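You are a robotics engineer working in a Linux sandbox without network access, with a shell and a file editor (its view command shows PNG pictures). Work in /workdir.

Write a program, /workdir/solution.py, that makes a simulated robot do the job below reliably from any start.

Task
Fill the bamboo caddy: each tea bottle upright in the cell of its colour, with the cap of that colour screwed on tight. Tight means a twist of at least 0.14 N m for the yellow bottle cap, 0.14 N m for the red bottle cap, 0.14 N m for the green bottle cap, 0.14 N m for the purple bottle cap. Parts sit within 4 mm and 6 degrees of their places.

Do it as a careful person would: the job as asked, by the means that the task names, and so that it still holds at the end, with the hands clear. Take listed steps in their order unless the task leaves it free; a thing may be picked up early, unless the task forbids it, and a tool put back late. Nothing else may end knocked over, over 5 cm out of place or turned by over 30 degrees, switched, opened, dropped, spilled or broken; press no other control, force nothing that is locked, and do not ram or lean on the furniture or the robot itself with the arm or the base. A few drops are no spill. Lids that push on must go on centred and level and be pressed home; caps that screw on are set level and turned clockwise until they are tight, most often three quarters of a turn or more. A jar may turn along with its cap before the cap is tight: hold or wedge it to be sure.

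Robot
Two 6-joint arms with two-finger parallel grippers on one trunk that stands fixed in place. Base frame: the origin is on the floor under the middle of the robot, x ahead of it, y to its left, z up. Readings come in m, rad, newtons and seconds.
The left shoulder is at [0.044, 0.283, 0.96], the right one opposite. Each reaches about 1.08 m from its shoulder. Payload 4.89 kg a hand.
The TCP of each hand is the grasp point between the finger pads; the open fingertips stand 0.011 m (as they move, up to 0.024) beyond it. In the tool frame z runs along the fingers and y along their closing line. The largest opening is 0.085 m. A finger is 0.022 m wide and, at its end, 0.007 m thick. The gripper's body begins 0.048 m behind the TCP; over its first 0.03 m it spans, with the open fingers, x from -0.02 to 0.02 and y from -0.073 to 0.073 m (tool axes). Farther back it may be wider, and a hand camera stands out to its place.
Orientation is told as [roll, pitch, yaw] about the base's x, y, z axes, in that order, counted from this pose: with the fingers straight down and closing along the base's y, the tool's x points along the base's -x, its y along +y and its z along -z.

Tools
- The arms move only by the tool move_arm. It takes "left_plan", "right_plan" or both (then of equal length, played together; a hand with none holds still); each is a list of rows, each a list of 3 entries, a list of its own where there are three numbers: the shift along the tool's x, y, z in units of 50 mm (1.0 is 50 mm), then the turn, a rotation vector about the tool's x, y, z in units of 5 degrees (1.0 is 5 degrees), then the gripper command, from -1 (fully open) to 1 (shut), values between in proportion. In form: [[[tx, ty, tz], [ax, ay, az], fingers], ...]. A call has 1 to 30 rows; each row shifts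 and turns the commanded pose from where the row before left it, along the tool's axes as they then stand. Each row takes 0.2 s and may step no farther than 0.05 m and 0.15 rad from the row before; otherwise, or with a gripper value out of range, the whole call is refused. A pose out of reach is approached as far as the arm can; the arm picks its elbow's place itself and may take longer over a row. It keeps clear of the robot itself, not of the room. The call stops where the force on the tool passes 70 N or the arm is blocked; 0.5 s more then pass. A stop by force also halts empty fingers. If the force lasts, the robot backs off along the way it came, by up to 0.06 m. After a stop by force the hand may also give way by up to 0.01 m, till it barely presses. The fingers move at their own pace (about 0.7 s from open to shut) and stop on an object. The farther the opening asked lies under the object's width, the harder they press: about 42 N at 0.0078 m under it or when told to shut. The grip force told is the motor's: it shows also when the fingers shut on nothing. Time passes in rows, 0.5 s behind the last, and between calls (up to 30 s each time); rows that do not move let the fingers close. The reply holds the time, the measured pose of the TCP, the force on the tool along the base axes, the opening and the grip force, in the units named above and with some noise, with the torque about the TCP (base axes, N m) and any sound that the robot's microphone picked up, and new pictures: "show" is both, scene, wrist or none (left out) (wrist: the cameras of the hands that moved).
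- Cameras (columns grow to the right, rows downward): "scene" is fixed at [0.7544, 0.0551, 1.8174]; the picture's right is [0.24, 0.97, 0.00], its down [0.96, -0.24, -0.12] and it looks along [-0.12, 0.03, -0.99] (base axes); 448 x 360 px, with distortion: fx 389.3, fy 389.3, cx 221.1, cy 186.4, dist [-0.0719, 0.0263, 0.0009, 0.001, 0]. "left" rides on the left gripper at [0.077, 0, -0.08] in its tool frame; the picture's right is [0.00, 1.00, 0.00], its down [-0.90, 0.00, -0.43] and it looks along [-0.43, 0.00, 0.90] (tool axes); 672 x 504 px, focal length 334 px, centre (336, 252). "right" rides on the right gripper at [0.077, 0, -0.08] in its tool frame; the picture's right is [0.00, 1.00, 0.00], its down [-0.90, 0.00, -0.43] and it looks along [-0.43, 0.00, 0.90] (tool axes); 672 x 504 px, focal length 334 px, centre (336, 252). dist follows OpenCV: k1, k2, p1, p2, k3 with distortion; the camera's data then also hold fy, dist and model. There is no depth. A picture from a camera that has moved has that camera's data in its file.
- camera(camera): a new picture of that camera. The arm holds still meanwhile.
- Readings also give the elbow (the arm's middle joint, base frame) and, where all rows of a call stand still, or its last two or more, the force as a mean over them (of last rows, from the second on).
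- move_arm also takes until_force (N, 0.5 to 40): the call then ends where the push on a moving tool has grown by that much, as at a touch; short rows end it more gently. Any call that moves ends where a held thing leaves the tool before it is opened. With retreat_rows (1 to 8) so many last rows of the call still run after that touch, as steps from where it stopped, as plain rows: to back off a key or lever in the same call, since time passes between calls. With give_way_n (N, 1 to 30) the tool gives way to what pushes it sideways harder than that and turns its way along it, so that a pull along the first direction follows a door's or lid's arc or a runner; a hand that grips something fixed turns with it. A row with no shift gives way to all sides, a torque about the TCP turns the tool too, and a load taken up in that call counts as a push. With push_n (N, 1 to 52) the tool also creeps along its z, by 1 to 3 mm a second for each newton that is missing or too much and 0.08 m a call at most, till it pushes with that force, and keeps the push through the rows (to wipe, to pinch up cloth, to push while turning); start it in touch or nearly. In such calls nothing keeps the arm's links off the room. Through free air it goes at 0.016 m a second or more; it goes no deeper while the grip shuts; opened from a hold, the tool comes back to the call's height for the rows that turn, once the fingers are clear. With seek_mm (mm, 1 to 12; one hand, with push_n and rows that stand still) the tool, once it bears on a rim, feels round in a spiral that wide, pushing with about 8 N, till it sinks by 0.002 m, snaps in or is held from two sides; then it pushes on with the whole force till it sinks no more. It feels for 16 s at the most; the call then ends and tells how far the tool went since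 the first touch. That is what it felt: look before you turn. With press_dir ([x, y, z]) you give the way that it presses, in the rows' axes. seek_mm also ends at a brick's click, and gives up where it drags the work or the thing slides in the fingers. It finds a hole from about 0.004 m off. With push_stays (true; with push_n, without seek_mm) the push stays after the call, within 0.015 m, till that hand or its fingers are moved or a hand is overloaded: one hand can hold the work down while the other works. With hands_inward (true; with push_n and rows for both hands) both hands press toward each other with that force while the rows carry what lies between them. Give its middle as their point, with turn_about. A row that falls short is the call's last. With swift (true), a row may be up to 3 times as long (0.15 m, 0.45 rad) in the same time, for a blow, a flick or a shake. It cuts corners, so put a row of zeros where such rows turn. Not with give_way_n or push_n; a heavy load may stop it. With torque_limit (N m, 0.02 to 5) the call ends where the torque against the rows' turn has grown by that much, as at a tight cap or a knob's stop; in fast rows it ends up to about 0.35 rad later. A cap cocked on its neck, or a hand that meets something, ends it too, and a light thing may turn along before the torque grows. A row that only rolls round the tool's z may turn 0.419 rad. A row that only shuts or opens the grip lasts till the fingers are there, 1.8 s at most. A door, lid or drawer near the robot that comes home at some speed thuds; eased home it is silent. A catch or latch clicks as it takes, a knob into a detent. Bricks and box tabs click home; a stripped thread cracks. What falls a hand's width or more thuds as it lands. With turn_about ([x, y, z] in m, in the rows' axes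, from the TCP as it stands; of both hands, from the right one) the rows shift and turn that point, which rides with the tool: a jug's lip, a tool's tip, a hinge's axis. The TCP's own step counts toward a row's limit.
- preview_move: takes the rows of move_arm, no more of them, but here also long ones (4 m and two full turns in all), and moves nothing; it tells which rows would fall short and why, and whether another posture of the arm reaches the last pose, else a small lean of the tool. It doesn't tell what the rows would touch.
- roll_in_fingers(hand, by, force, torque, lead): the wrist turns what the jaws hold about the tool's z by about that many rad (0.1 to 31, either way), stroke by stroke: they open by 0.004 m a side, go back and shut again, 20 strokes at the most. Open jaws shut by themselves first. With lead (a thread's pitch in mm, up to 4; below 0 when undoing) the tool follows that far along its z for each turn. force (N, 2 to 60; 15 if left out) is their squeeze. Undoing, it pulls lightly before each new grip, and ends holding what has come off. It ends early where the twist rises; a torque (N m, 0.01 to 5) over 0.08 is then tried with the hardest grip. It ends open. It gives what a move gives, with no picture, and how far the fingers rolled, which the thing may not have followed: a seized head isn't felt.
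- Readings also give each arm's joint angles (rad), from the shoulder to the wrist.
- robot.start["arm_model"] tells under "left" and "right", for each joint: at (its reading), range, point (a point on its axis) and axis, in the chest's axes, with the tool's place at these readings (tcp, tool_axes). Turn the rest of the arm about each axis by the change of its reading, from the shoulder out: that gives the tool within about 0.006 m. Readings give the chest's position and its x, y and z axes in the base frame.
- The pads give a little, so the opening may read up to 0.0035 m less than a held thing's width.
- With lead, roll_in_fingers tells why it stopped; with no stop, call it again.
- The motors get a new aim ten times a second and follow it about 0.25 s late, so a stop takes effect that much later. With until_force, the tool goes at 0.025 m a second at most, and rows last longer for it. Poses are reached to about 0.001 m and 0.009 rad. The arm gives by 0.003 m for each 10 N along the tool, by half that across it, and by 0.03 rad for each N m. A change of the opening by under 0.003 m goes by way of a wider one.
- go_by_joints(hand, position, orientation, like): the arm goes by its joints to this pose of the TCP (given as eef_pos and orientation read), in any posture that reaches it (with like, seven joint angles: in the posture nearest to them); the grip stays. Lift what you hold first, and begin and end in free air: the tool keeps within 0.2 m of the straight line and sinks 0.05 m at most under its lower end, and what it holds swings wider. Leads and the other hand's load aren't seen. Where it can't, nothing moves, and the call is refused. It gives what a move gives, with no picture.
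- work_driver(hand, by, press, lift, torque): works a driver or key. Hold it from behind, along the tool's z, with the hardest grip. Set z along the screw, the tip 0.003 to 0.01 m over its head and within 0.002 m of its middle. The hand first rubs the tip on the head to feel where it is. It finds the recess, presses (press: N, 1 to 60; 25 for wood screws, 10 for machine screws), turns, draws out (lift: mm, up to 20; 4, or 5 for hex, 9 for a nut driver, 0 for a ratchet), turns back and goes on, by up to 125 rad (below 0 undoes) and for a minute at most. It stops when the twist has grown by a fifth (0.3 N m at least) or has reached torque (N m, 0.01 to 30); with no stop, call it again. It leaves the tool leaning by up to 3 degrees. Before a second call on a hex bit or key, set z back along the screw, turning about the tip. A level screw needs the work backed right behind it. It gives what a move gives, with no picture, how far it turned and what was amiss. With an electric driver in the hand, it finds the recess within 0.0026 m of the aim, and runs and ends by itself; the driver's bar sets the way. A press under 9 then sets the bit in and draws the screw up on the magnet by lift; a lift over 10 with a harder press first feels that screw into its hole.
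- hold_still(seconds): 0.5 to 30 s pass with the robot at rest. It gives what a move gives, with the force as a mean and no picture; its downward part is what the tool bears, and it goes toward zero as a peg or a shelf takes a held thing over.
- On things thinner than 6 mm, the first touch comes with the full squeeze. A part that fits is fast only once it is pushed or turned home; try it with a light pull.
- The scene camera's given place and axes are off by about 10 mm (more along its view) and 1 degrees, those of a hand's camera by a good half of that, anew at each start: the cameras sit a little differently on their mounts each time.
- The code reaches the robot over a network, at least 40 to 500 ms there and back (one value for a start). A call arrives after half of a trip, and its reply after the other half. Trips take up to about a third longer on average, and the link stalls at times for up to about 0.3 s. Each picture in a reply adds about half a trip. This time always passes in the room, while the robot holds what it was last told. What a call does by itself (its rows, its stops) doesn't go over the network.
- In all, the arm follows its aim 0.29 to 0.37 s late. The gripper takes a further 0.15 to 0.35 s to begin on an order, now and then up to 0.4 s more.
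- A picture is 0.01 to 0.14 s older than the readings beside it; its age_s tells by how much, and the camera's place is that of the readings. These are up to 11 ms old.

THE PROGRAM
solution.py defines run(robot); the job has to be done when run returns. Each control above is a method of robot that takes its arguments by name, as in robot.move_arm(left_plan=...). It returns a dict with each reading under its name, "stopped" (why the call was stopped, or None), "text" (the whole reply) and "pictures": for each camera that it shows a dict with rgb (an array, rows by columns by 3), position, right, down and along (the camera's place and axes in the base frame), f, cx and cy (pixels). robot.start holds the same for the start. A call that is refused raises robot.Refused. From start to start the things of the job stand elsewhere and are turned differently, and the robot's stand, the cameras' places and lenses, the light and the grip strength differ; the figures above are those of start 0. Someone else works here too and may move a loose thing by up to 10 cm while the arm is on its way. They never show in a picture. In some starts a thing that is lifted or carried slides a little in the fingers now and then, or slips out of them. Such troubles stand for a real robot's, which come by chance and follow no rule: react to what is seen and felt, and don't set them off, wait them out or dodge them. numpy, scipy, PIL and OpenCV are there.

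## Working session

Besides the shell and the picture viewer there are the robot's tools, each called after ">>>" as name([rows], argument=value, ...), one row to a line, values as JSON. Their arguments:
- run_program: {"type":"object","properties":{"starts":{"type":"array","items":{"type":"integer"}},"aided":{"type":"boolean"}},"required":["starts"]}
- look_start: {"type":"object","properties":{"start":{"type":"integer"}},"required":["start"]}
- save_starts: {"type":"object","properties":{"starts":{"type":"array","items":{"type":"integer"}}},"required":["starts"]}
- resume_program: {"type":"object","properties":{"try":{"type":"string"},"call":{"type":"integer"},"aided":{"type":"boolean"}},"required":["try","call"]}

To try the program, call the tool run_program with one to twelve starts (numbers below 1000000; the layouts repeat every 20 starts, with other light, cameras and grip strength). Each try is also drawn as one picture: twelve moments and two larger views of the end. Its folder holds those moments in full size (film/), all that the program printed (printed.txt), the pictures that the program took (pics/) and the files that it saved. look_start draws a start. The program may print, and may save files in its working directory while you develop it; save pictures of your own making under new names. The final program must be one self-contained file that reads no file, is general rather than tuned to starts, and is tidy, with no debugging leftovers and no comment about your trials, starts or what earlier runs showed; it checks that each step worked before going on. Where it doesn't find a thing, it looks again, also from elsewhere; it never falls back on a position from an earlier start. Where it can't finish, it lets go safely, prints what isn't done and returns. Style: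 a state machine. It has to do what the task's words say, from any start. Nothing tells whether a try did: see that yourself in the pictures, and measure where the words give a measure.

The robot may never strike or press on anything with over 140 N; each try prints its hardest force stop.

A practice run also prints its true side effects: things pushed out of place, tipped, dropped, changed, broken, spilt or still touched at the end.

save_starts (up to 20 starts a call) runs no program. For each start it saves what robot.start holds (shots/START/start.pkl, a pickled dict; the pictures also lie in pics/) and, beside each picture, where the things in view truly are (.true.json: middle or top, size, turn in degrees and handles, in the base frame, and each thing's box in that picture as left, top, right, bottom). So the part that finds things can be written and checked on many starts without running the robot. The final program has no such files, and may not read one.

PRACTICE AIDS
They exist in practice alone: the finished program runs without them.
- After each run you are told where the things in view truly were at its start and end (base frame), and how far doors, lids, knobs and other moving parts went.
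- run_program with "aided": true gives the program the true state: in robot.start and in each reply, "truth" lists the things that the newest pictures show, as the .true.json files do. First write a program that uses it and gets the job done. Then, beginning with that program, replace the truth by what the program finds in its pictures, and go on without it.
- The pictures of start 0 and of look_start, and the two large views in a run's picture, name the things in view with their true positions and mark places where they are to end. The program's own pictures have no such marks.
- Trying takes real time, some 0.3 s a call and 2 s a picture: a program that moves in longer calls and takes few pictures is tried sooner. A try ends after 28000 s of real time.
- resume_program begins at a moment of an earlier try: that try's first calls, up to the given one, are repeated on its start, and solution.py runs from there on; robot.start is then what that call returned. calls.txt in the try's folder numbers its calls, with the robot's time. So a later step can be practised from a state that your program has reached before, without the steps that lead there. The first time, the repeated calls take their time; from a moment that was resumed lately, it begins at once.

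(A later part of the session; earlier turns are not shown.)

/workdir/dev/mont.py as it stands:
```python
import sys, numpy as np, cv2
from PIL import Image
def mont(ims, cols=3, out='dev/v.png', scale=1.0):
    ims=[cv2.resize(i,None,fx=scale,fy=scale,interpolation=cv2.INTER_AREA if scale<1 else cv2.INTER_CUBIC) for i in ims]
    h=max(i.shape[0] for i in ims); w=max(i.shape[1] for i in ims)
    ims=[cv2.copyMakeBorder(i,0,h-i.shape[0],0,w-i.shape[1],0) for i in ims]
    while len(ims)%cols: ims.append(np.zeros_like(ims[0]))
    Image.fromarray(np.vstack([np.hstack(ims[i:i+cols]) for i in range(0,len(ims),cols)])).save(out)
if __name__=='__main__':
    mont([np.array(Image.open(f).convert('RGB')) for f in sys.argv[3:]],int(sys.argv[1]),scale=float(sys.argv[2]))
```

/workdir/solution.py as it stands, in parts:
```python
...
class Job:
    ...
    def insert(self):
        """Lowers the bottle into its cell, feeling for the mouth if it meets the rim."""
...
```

>>> run_program(starts=[180,181,182,185,186,187,188,189,190,193,196,199], aided=false)

```text
start 180: the program ran to its end; ended at 654 s after 213 calls; force stops 0; side effects: none; picture: runs/023_start180/film.png
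truly, at the start (base frame, m): bamboo bottle caddy middle [0.768, 0.039, 0.826], turned -116.0 degrees; chrysanthemum tea bottle middle [0.798, 0.273, 0.872], turned -74.0 degrees; hawthorn tea bottle middle [0.686, 0.336, 0.872], turned -82.0 degrees; mint tea bottle middle [0.7, 0.261, 0.872], turned 24.0 degrees; mulberry tea bottle middle [0.78, 0.357, 0.872], turned -82.0 degrees; yellow bottle cap middle [0.7, -0.195, 0.817], turned -76.0 degrees; red bottle cap middle [0.794, -0.229, 0.817], turned 102.0 degrees; green bottle cap middle [0.774, -0.177, 0.817], turned -76.0 degrees; purple bottle cap middle [0.718, -0.269, 0.817], turned -76.0 degrees; cap board middle [0.746, -0.223, 0.805], turned -76.0 degrees; bottle board middle [0.742, 0.304, 0.805], turned -78.0 degrees
truly, at the end (base frame, m): bamboo bottle caddy middle [0.768, 0.039, 0.826], turned -116.0 degrees; chrysanthemum tea bottle middle [0.813, 0.131, 0.874], turned 61.0 degrees; hawthorn tea bottle middle [0.783, 0.07, 0.874], turned -30.0 degrees; mint tea bottle middle [0.752, 0.009, 0.874], turned 150.0 degrees; mulberry tea bottle middle [0.722, -0.052, 0.874], turned -29.0 degrees; yellow bottle cap middle [0.813, 0.131, 0.933], turned -18.0 degrees; red bottle cap middle [0.783, 0.07, 0.933], turned -158.0 degrees; green bottle cap middle [0.752, 0.009, 0.933], turned -19.0 degrees; purple bottle cap middle [0.722, -0.052, 0.932], turned -7.0 degrees; bottle board middle [0.742, 0.304, 0.805], turned -78.0 degrees
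truly, parts that move: kitchen scale tare button slides from 0 (shut) to 2 (open) mm: -0 at the start, -0 to -0 on the way, -0 at the end; kettle switch turns from 0 (shut) to 14 (open) degrees: 0 at the start, 0 to 0 on the way, 0 at the end; kettle lid turns from 0 (shut) to 82 (open) degrees: -0 at the start, -0 to -0 on the way, -0 at the end
All four bottles stand in their cells with their caps tight.

start 181: the program ran to its end; ended at 586 s after 180 calls; force stops 0; side effects: none; picture: runs/023_start181/film.png
truly, at the start (base frame, m): bamboo bottle caddy middle [0.615, -0.031, 0.826], turned -126.0 degrees; chrysanthemum tea bottle middle [0.684, 0.195, 0.872], turned -90.0 degrees; hawthorn tea bottle middle [0.595, 0.288, 0.872], turned -98.0 degrees; mint tea bottle middle [0.588, 0.202, 0.872], turned -90.0 degrees; mulberry tea bottle middle [0.691, 0.281, 0.872], turned -98.0 degrees; yellow bottle cap middle [0.654, -0.227, 0.817], turned -91.0 degrees; red bottle cap middle [0.728, -0.305, 0.817], turned -91.0 degrees; green bottle cap middle [0.73, -0.229, 0.817], turned -91.0 degrees; purple bottle cap middle [0.652, -0.303, 0.817], turned -91.0 degrees; cap board middle [0.691, -0.266, 0.805], turned -91.0 degrees; bottle board middle [0.64, 0.242, 0.805], turned -94.0 degrees; kitchen scale tare button middle [0.814, -0.32, 0.819], slid to -0.0 (shut 0.0, open 0.002)
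truly, at the end (base frame, m): bamboo bottle caddy middle [0.615, -0.031, 0.826], turned -126.0 degrees; chrysanthemum tea bottle middle [0.675, 0.051, 0.874], turned -39.0 degrees; hawthorn tea bottle middle [0.635, -0.004, 0.874], turned -39.0 degrees; mint tea bottle middle [0.595, -0.059, 0.874], turned 51.0 degrees; mulberry tea bottle middle [0.555, -0.114, 0.874], turned 51.0 degrees; yellow bottle cap middle [0.675, 0.051, 0.933], turned -14.0 degrees; red bottle cap middle [0.635, -0.004, 0.933], turned -13.0 degrees; green bottle cap middle [0.595, -0.059, 0.933], turned -18.0 degrees; purple bottle cap middle [0.555, -0.114, 0.933], turned -20.0 degrees; bottle board middle [0.64, 0.242, 0.805], turned -94.0 degrees; cap board middle [0.691, -0.266, 0.805], turned -91.0 degrees
truly, parts that move: kitchen scale tare button slides from 0 (shut) to 2 (open) mm: -0 at the start, -0 to -0 on the way, -0 at the end; kettle switch turns from 0 (shut) to 14 (open) degrees: 0 at the start, 0 to 0 on the way, 0 at the end
All four bottles stand in their cells with their caps tight.

start 182: the program ran to its end; ended at 624 s after 225 calls; force stops 0; side effects: none; picture: runs/023_start182/film.png
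truly, at the start (base frame, m): bamboo bottle caddy middle [0.825, 0.063, 0.826], turned -89.0 degrees; chrysanthemum tea bottle middle [0.815, 0.345, 0.872], turned 119.0 degrees; hawthorn tea bottle middle [0.712, 0.38, 0.872], turned -70.0 degrees; mint tea bottle middle [0.716, 0.309, 0.872], turned -72.0 degrees; mulberry tea bottle middle [0.799, 0.418, 0.872], turned -80.0 degrees; yellow bottle cap middle [0.713, -0.14, 0.818], turned 130.0 degrees; red bottle cap middle [0.818, -0.211, 0.817], turned -134.0 degrees; green bottle cap middle [0.783, -0.138, 0.817], turned -18.0 degrees; purple bottle cap middle [0.732, -0.216, 0.817], turned -89.0 degrees; cap board middle [0.769, -0.177, 0.805], turned -89.0 degrees
truly, at the end (base frame, m): bamboo bottle caddy middle [0.824, 0.063, 0.826], turned -89.0 degrees; chrysanthemum tea bottle middle [0.823, 0.165, 0.874], turned 88.0 degrees; hawthorn tea bottle middle [0.824, 0.097, 0.874], turned 178.0 degrees; mint tea bottle middle [0.825, 0.029, 0.874], turned -92.0 degrees; mulberry tea bottle middle [0.826, -0.039, 0.874], turned -2.0 degrees; yellow bottle cap middle [0.823, 0.165, 0.932], turned -158.0 degrees; red bottle cap middle [0.824, 0.097, 0.932], turned -46.0 degrees; green bottle cap middle [0.825, 0.029, 0.933], turned 68.0 degrees; purple bottle cap middle [0.826, -0.039, 0.933], turned -18.0 degrees
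truly, parts that move: kitchen scale tare button slides from 0 (shut) to 2 (open) mm: -0 at the start, -0 to -0 on the way, -0 at the end; kettle switch turns from 0 (shut) to 14 (open) degrees: 0 at the start, 0 to 0 on the way, 0 at the end; kettle lid turns from 0 (shut) to 82 (open) degrees: -0 at the start, -0 to -0 on the way, -0 at the end
All four bottles stand in their cells with their caps tight.

start 185: the program ran to its end; ended at 495 s after 194 calls; force stops 0; side effects: none; picture: runs/023_start185/film.png
truly, at the start (base frame, m): bamboo bottle caddy middle [0.744, 0.076, 0.826], turned -48.0 degrees; chrysanthemum tea bottle middle [0.789, 0.292, 0.874], turned -12.0 degrees; hawthorn tea bottle middle [0.708, 0.412, 0.872], turned -105.0 degrees; mint tea bottle middle [0.691, 0.328, 0.872], turned -97.0 degrees; mulberry tea bottle middle [0.802, 0.393, 0.872], turned -105.0 degrees; yellow bottle cap middle [0.701, -0.12, 0.818], turned 151.0 degrees; red bottle cap middle [0.759, -0.207, 0.817], turned -44.0 degrees; green bottle cap middle [0.766, -0.134, 0.817], turned -89.0 degrees; purple bottle cap middle [0.692, -0.212, 0.817], turned -89.0 degrees; cap board middle [0.729, -0.173, 0.805], turned -89.0 degrees; bottle board middle [0.746, 0.36, 0.805], turned -101.0 degrees
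truly, at the end (base frame, m): bamboo bottle caddy middle [0.745, 0.076, 0.826], turned -48.0 degrees; chrysanthemum tea bottle middle [0.677, 0.153, 0.874], turned -51.0 degrees; hawthorn tea bottle middle [0.722, 0.102, 0.874], turned 129.0 degrees; mint tea bottle middle [0.766, 0.051, 0.874], turned -139.0 degrees; mulberry tea bottle middle [0.812, 0.0, 0.874], turned -141.0 degrees; yellow bottle cap middle [0.677, 0.153, 0.933], turned -138.0 degrees; red bottle cap middle [0.722, 0.102, 0.933], turned 25.0 degrees; green bottle cap middle [0.766, 0.051, 0.933], turned -23.0 degrees; purple bottle cap middle [0.812, 0.0, 0.933], turned -16.0 degrees; bottle board middle [0.746, 0.36, 0.805], turned -101.0 degrees
truly, parts that move: kitchen scale tare button slides from 0 (shut) to 2 (open) mm: -0 at the start, -0 to -0 on the way, -0 at the end; kettle switch turns from 0 (shut) to 14 (open) degrees: 0 at the start, 0 to 0 on the way, 0 at the end
Setback in grasp: the red cap is not seen where it was
All four bottles stand in their cells with their caps tight.

start 186: the program ran to its end; ended at 508 s after 190 calls; force stops 0; side effects: none; picture: runs/023_start186/film.png
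truly, at the start (base frame, m): bamboo bottle caddy middle [0.772, 0.065, 0.826], turned -72.0 degrees; chrysanthemum tea bottle middle [0.836, 0.303, 0.872], turned 14.0 degrees; hawthorn tea bottle middle [0.752, 0.361, 0.872], turned -81.0 degrees; mint tea bottle middle [0.772, 0.277, 0.872], turned -73.0 degrees; mulberry tea bottle middle [0.821, 0.384, 0.873], turned -31.0 degrees; yellow bottle cap middle [0.674, -0.137, 0.817], turned -87.0 degrees; red bottle cap middle [0.77, -0.223, 0.819], turned 90.0 degrees; green bottle cap middle [0.75, -0.134, 0.817], turned -87.0 degrees; purple bottle cap middle [0.688, -0.194, 0.817], turned 82.0 degrees; cap board middle [0.714, -0.173, 0.805], turned -87.0 degrees; bottle board middle [0.809, 0.33, 0.805], turned -77.0 degrees
truly, at the end (base frame, m): bamboo bottle caddy middle [0.772, 0.065, 0.826], turned -72.0 degrees; chrysanthemum tea bottle middle [0.741, 0.162, 0.874], turned -76.0 degrees; hawthorn tea bottle middle [0.762, 0.097, 0.874], turned -166.0 degrees; mint tea bottle middle [0.782, 0.032, 0.874], turned -76.0 degrees; mulberry tea bottle middle [0.803, -0.033, 0.874], turned -76.0 degrees; yellow bottle cap middle [0.741, 0.162, 0.933], turned -15.0 degrees; red bottle cap middle [0.762, 0.097, 0.933], turned 168.0 degrees; green bottle cap middle [0.782, 0.032, 0.933], turned -26.0 degrees; purple bottle cap middle [0.803, -0.033, 0.932], turned 135.0 degrees
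truly, parts that move: kitchen scale tare button slides from 0 (shut) to 2 (open) mm: -0 at the start, -0 to -0 on the way, -0 at the end; kettle switch turns from 0 (shut) to 14 (open) degrees: 0 at the start, 0 to 0 on the way, 0 at the end; kettle lid turns from 0 (shut) to 82 (open) degrees: -0 at the start, -0 to -0 on the way, -0 at the end
All four bottles stand in their cells with their caps tight.

start 187: the program ran to its end; ended at 519 s after 179 calls; force stops 0; side effects: none; picture: runs/023_start187/film.png
truly, at the start (base frame, m): bamboo bottle caddy middle [0.688, 0.006, 0.826], turned -98.0 degrees; chrysanthemum tea bottle middle [0.722, 0.278, 0.872], turned -148.0 degrees; hawthorn tea bottle middle [0.593, 0.328, 0.872], turned -76.0 degrees; mint tea bottle middle [0.619, 0.246, 0.872], turned -68.0 degrees; mulberry tea bottle middle [0.684, 0.357, 0.872], turned -76.0 degrees; yellow bottle cap middle [0.647, -0.178, 0.819], turned -3.0 degrees; red bottle cap middle [0.727, -0.278, 0.817], turned -95.0 degrees; green bottle cap middle [0.734, -0.202, 0.817], turned -95.0 degrees; purple bottle cap middle [0.666, -0.244, 0.817], turned 88.0 degrees; cap board middle [0.693, -0.237, 0.805], turned -95.0 degrees; kitchen scale tare button middle [0.814, -0.27, 0.819], slid to -0.0 (shut 0.0, open 0.002); bottle board middle [0.652, 0.302, 0.805], turned -72.0 degrees; kitchen scale middle [0.9, -0.215, 0.809], turned -90.0 degrees; dish cloth middle [0.884, 0.001, 0.803]
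truly, at the end (base frame, m): bamboo bottle caddy middle [0.688, 0.006, 0.826], turned -98.0 degrees; chrysanthemum tea bottle middle [0.702, 0.107, 0.874], turned 169.0 degrees; hawthorn tea bottle middle [0.693, 0.04, 0.874], turned 169.0 degrees; mint tea bottle middle [0.684, -0.027, 0.874], turned -101.0 degrees; mulberry tea bottle middle [0.674, -0.095, 0.874], turned 169.0 degrees; yellow bottle cap middle [0.702, 0.107, 0.933], turned 34.0 degrees; red bottle cap middle [0.693, 0.04, 0.932], turned -17.0 degrees; green bottle cap middle [0.684, -0.027, 0.933], turned -22.0 degrees; purple bottle cap middle [0.674, -0.095, 0.933], turned 155.0 degrees; bottle board middle [0.652, 0.302, 0.805], turned -72.0 degrees; cap board middle [0.693, -0.237, 0.805], turned -95.0 degrees
truly, parts that move: kitchen scale tare button slides from 0 (shut) to 2 (open) mm: -0 at the start, -0 to -0 on the way, -0 at the end; kettle switch turns from 0 (shut) to 14 (open) degrees: 0 at the start, 0 to 0 on the way, 0 at the end
All four bottles stand in their cells with their caps tight.

start 188: the program ran to its end; ended at 553 s after 201 calls; force stops 0; side effects: none; picture: runs/023_start188/film.png
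truly, at the start (base frame, m): bamboo bottle caddy middle [0.801, 0.057, 0.826], turned -99.0 degrees; chrysanthemum tea bottle middle [0.822, 0.283, 0.872], turned -105.0 degrees; hawthorn tea bottle middle [0.758, 0.364, 0.873], turned 150.0 degrees; mint tea bottle middle [0.73, 0.269, 0.872], turned -86.0 degrees; mulberry tea bottle middle [0.832, 0.367, 0.873], turned 89.0 degrees; yellow bottle cap middle [0.686, -0.156, 0.817], turned -142.0 degrees; red bottle cap middle [0.782, -0.229, 0.818], turned 108.0 degrees; green bottle cap middle [0.769, -0.151, 0.817], turned -93.0 degrees; purple bottle cap middle [0.69, -0.223, 0.817], turned -93.0 degrees; cap board middle [0.73, -0.187, 0.805], turned -93.0 degrees; bottle board middle [0.778, 0.312, 0.805], turned -90.0 degrees; kitchen scale tare button middle [0.914, -0.22, 0.819], slid to -0.0 (shut 0.0, open 0.002)
truly, at the end (base frame, m): bamboo bottle caddy middle [0.802, 0.057, 0.826], turned -99.0 degrees; chrysanthemum tea bottle middle [0.817, 0.158, 0.874], turned 78.0 degrees; hawthorn tea bottle middle [0.808, 0.09, 0.874], turned 81.0 degrees; mint tea bottle middle [0.796, 0.024, 0.874], turned 168.0 degrees; mulberry tea bottle middle [0.786, -0.043, 0.874], turned -12.0 degrees; yellow bottle cap middle [0.817, 0.158, 0.933], turned -71.0 degrees; red bottle cap middle [0.808, 0.09, 0.933], turned -166.0 degrees; green bottle cap middle [0.796, 0.024, 0.932], turned -36.0 degrees; purple bottle cap middle [0.786, -0.043, 0.933], turned -22.0 degrees
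truly, parts that move: kitchen scale tare button slides from 0 (shut) to 2 (open) mm: -0 at the start, -0 to -0 on the way, -0 at the end; kettle switch turns from 0 (shut) to 14 (open) degrees: 0 at the start, 0 to 0 on the way, 0 at the end
All four bottles stand in their cells with their caps tight.

start 189: the program ran to its end; ended at 560 s after 205 calls; force stops 0; side effects: none; picture: runs/023_start189/film.png
truly, at the start (base frame, m): bamboo bottle caddy middle [0.766, 0.088, 0.826], turned -84.0 degrees; chrysanthemum tea bottle middle [0.843, 0.331, 0.872], turned -75.0 degrees; hawthorn tea bottle middle [0.712, 0.378, 0.874], turned -82.0 degrees; mint tea bottle middle [0.749, 0.312, 0.872], turned -75.0 degrees; mulberry tea bottle middle [0.788, 0.4, 0.872], turned 158.0 degrees; yellow bottle cap middle [0.722, -0.129, 0.817], turned -98.0 degrees; red bottle cap middle [0.787, -0.214, 0.817], turned -98.0 degrees; green bottle cap middle [0.797, -0.139, 0.817], turned -98.0 degrees; purple bottle cap middle [0.724, -0.196, 0.817], turned -134.0 degrees; cap board middle [0.754, -0.171, 0.805], turned -98.0 degrees
truly, at the end (base frame, m): bamboo bottle caddy middle [0.766, 0.088, 0.826], turned -84.0 degrees; chrysanthemum tea bottle middle [0.755, 0.189, 0.874], turned -177.0 degrees; hawthorn tea bottle middle [0.763, 0.122, 0.874], turned -177.0 degrees; mint tea bottle middle [0.77, 0.054, 0.874], turned -87.0 degrees; mulberry tea bottle middle [0.777, -0.013, 0.874], turned 94.0 degrees; yellow bottle cap middle [0.755, 0.189, 0.933], turned -19.0 degrees; red bottle cap middle [0.763, 0.122, 0.933], turned -1.0 degrees; green bottle cap middle [0.77, 0.054, 0.933], turned -38.0 degrees; purple bottle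 cap middle [0.777, -0.013, 0.932], turned -81.0 degrees
truly, parts that move: kitchen scale tare button slides from 0 (shut) to 2 (open) mm: -0 at the start, -0 to -0 on the way, -0 at the end; kettle switch turns from 0 (shut) to 14 (open) degrees: 0 at the start, 0 to 0 on the way, 0 at the end
All four bottles stand in their cells with their caps tight.

start 190: the program ran to its end; ended at 801 s after 245 calls; force stops 0; side effects: none; picture: runs/023_start190/film.png
truly, at the start (base frame, m): bamboo bottle caddy middle [0.843, -0.047, 0.826], turned -89.0 degrees; chrysanthemum tea bottle middle [0.875, 0.184, 0.874], turned -172.0 degrees; hawthorn tea bottle middle [0.772, 0.287, 0.872], turned -102.0 degrees; mint tea bottle middle [0.795, 0.197, 0.872], turned 30.0 degrees; mulberry tea bottle middle [0.885, 0.252, 0.873], turned -9.0 degrees; yellow bottle cap middle [0.714, -0.243, 0.817], turned -90.0 degrees; red bottle cap middle [0.79, -0.319, 0.817], turned -90.0 degrees; green bottle cap middle [0.79, -0.243, 0.817], turned -90.0 degrees; purple bottle cap middle [0.714, -0.319, 0.817], turned -90.0 degrees; cap board middle [0.752, -0.281, 0.805], turned -90.0 degrees; bottle board middle [0.813, 0.238, 0.805], turned -98.0 degrees
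truly, at the end (base frame, m): bamboo bottle caddy middle [0.843, -0.047, 0.826], turned -89.0 degrees; chrysanthemum tea bottle middle [0.841, 0.055, 0.874], turned 178.0 degrees; hawthorn tea bottle middle [0.842, -0.013, 0.874], turned -2.0 degrees; mint tea bottle middle [0.843, -0.081, 0.874], turned 89.0 degrees; mulberry tea bottle middle [0.845, -0.149, 0.874], turned 88.0 degrees; yellow bottle cap middle [0.841, 0.055, 0.933], turned -15.0 degrees; red bottle cap middle [0.842, -0.013, 0.933], turned -19.0 degrees; green bottle cap middle [0.843, -0.081, 0.933], turned -69.0 degrees; purple bottle cap middle [0.845, -0.149, 0.933], turned -29.0 degrees
truly, parts that move: kitchen scale tare button slides from 0 (shut) to 2 (open) mm: -0 at the start, -0 to -0 on the way, -0 at the end; kettle switch turns from 0 (shut) to 14 (open) degrees: 0 at the start, 0 to 0 on the way, 0 at the end
Setback in grasp: the red cap is not seen where it was
All four bottles stand in their cells with their caps tight.

start 193: the program ran to its end; ended at 636 s after 227 calls; force stops 0; side effects: none; picture: runs/023_start193/film.png
truly, at the start (base frame, m): bamboo bottle caddy middle [0.801, -0.025, 0.826], turned -94.0 degrees; chrysanthemum tea bottle middle [0.816, 0.211, 0.872], turned -122.0 degrees; hawthorn tea bottle middle [0.774, 0.31, 0.872], turned -11.0 degrees; mint tea bottle middle [0.721, 0.245, 0.872], turned -117.0 degrees; mulberry tea bottle middle [0.848, 0.269, 0.872], turned -125.0 degrees; yellow bottle cap middle [0.704, -0.242, 0.817], turned -81.0 degrees; red bottle cap middle [0.791, -0.305, 0.817], turned -81.0 degrees; green bottle cap middle [0.779, -0.23, 0.817], turned -81.0 degrees; purple bottle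 cap middle [0.706, -0.333, 0.819], turned 23.0 degrees; bottle board middle [0.785, 0.257, 0.805], turned -121.0 degrees; cap board middle [0.747, -0.274, 0.805], turned -81.0 degrees
truly, at the end (base frame, m): bamboo bottle caddy middle [0.801, -0.025, 0.826], turned -94.0 degrees; chrysanthemum tea bottle middle [0.809, 0.076, 0.874], turned 173.0 degrees; hawthorn tea bottle middle [0.803, 0.009, 0.874], turned -96.0 degrees; mint tea bottle middle [0.798, -0.059, 0.874], turned 173.0 degrees; mulberry tea bottle middle [0.793, -0.127, 0.874], turned 173.0 degrees; yellow bottle cap middle [0.809, 0.076, 0.933], turned 9.0 degrees; red bottle cap middle [0.803, 0.009, 0.932], turned -10.0 degrees; green bottle cap middle [0.798, -0.059, 0.933], turned -14.0 degrees; purple bottle cap middle [0.793, -0.127, 0.933], turned 90.0 degrees
truly, parts that move: kitchen scale tare button slides from 0 (shut) to 2 (open) mm: -0 at the start, -0 to -0 on the way, -0 at the end; kettle switch turns from 0 (shut) to 14 (open) degrees: 0 at the start, 0 to 0 on the way, 0 at the end
All four bottles stand in their cells with their caps tight.

start 196: the program ran to its end; ended at 508 s after 182 calls; force stops 0; side effects: none; picture: runs/023_start196/film.png
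truly, at the start (base frame, m): bamboo bottle caddy middle [0.709, 0.104, 0.826], turned -85.0 degrees; chrysanthemum tea bottle middle [0.718, 0.328, 0.872], turned -86.0 degrees; hawthorn tea bottle middle [0.601, 0.406, 0.874], turned -102.0 degrees; mint tea bottle middle [0.603, 0.322, 0.874], turned 133.0 degrees; mulberry tea bottle middle [0.734, 0.423, 0.873], turned 171.0 degrees; yellow bottle cap middle [0.576, -0.099, 0.817], turned -94.0 degrees; red bottle cap middle [0.647, -0.18, 0.817], turned -94.0 degrees; green bottle cap middle [0.667, -0.09, 0.819], turned -5.0 degrees; purple bottle cap middle [0.57, -0.158, 0.817], turned 67.0 degrees; cap board middle [0.611, -0.14, 0.805], turned -94.0 degrees; kitchen scale tare button middle [0.814, -0.17, 0.819], slid to -0.0 (shut 0.0, open 0.002); bottle board middle [0.67, 0.371, 0.805], turned -90.0 degrees; kitchen scale middle [0.9, -0.115, 0.809], turned -90.0 degrees
truly, at the end (base frame, m): bamboo bottle caddy middle [0.71, 0.104, 0.826], turned -85.0 degrees; chrysanthemum tea bottle middle [0.7, 0.206, 0.874], turned -178.0 degrees; hawthorn tea bottle middle [0.707, 0.138, 0.874], turned -177.0 degrees; mint tea bottle middle [0.713, 0.07, 0.874], turned 2.0 degrees; mulberry tea bottle middle [0.719, 0.003, 0.874], turned 92.0 degrees; yellow bottle cap middle [0.7, 0.206, 0.933], turned 11.0 degrees; red bottle cap middle [0.707, 0.138, 0.933], turned -25.0 degrees; green bottle cap middle [0.713, 0.07, 0.933], turned 57.0 degrees; purple bottle cap middle [0.719, 0.003, 0.933], turned 126.0 degrees; bottle board middle [0.67, 0.371, 0.805], turned -90.0 degrees
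truly, parts that move: kitchen scale tare button slides from 0 (shut) to 2 (open) mm: -0 at the start, -0 to -0 on the way, -0 at the end; kettle switch turns from 0 (shut) to 14 (open) degrees: 0 at the start, 0 to 0 on the way, 0 at the end; kettle lid turns from 0 (shut) to 82 (open) degrees: -0 at the start, -0 to -0 on the way, -0 at the end
All four bottles stand in their cells with their caps tight.

start 199: the program ran to its end; ended at 790 s after 263 calls; force stops 0; side effects: none; picture: runs/023_start199/film.png
truly, at the start (base frame, m): bamboo bottle caddy middle [0.832, 0.086, 0.826], turned -88.0 degrees; chrysanthemum tea bottle middle [0.807, 0.283, 0.873], turned -150.0 degrees; hawthorn tea bottle middle [0.743, 0.385, 0.872], turned -100.0 degrees; mint tea bottle middle [0.72, 0.291, 0.873], turned 57.0 degrees; mulberry tea bottle middle [0.822, 0.355, 0.872], turned 93.0 degrees; yellow bottle cap middle [0.785, -0.128, 0.817], turned -81.0 degrees; red bottle cap middle [0.866, -0.207, 0.818], turned -56.0 degrees; green bottle cap middle [0.87, -0.099, 0.819], turned 116.0 degrees; purple bottle cap middle [0.797, -0.203, 0.817], turned -81.0 degrees; bottle board middle [0.786, 0.337, 0.805], turned -96.0 degrees; cap board middle [0.828, -0.159, 0.805], turned -81.0 degrees
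truly, at the end (base frame, m): bamboo bottle caddy middle [0.832, 0.087, 0.826], turned -88.0 degrees; chrysanthemum tea bottle middle [0.83, 0.189, 0.874], turned 89.0 degrees; hawthorn tea bottle middle [0.832, 0.12, 0.874], turned 179.0 degrees; mint tea bottle middle [0.833, 0.053, 0.874], turned -1.0 degrees; mulberry tea bottle middle [0.835, -0.015, 0.874], turned 179.0 degrees; yellow bottle cap middle [0.83, 0.189, 0.933], turned 4.0 degrees; red bottle cap middle [0.832, 0.12, 0.933], turned 41.0 degrees; green bottle cap middle [0.833, 0.053, 0.932], turned 125.0 degrees; purple bottle cap middle [0.835, -0.015, 0.933], turned -7.0 degrees
truly, parts that move: kitchen scale tare button slides from 0 (shut) to 2 (open) mm: -0 at the start, -0 to -0 on the way, -0 at the end; kettle switch turns from 0 (shut) to 14 (open) degrees: 0 at the start, 0 to 0 on the way, 0 at the end
Setback in set_down: the purple bottle slipped out
All four bottles stand in their cells with their caps tight.
```

```bash
cd /workdir && cmp solution.py runs/023_start199/solution.py && echo "solution.py is the tried file"; for r in 020 023; do echo "-- $r"; grep -H "slipped\|not seen\|has moved\|Not done" runs/${r}_*/printed.txt | sort | uniq -c | sed 's/runs.//; s/.printed.txt//'; done; for r in 019 021 022; do echo "$r slips: $(cat runs/${r}_*/trace.txt | grep -c '^!!.*slipped')"; done
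python - <<'E'
import glob,sys
sys.path.insert(0,'dev')
import numpy as np
from PIL import Image
from mont import mont
mont([np.array(Image.open(f).convert('RGB'))[600:1000,70:570] for f in sorted(glob.glob('runs/023_*/film.png'))],4,scale=0.8)
E
```

```text
solution.py is the tried file
-- 020
      1 020_start132:Setback in grasp: the green bottle slipped out
      1 020_start134:Setback in grasp: the red cap has moved
      1 020_start135:Setback in grasp: the purple bottle slipped out
      1 020_start136:Not done: purple cap
     14 020_start136:Setback in grasp: the purple cap has moved
      1 020_start136:Setback in seat: the purple cap slipped out
-- 023
      1 023_start185:Setback in grasp: the red cap is not seen where it was
      1 023_start190:Setback in grasp: the red cap is not seen where it was
      1 023_start199:Setback in set_down: the purple bottle slipped out
019 slips: 7
021 slips: 9
022 slips: 0
```

View /workdir/dev/v.png

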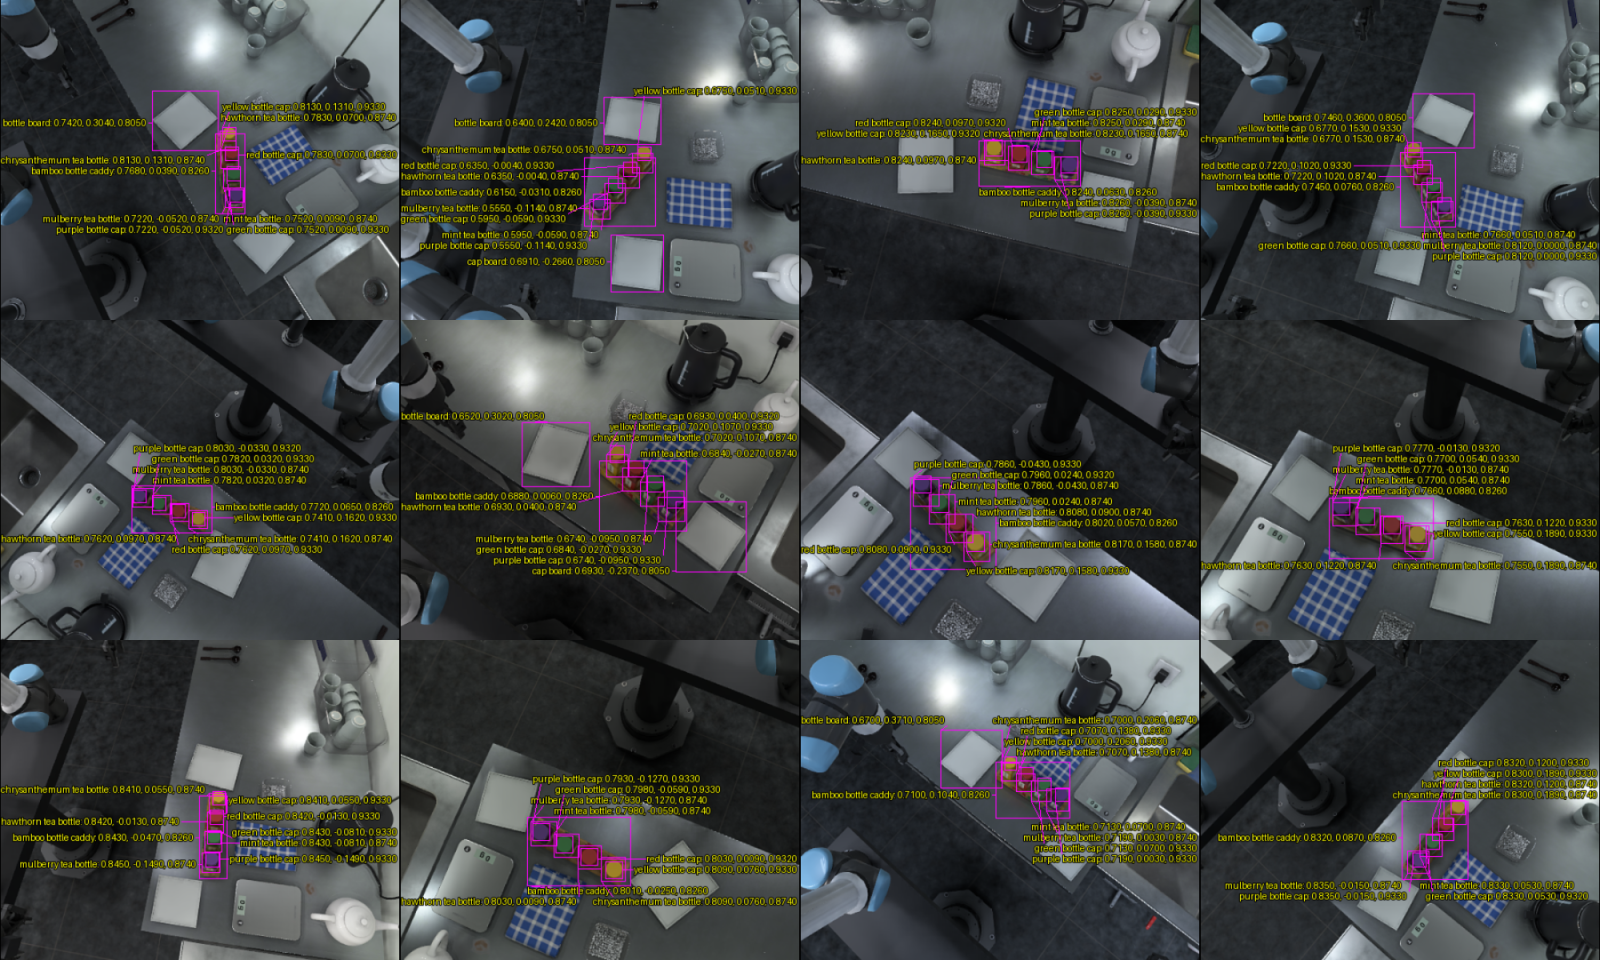

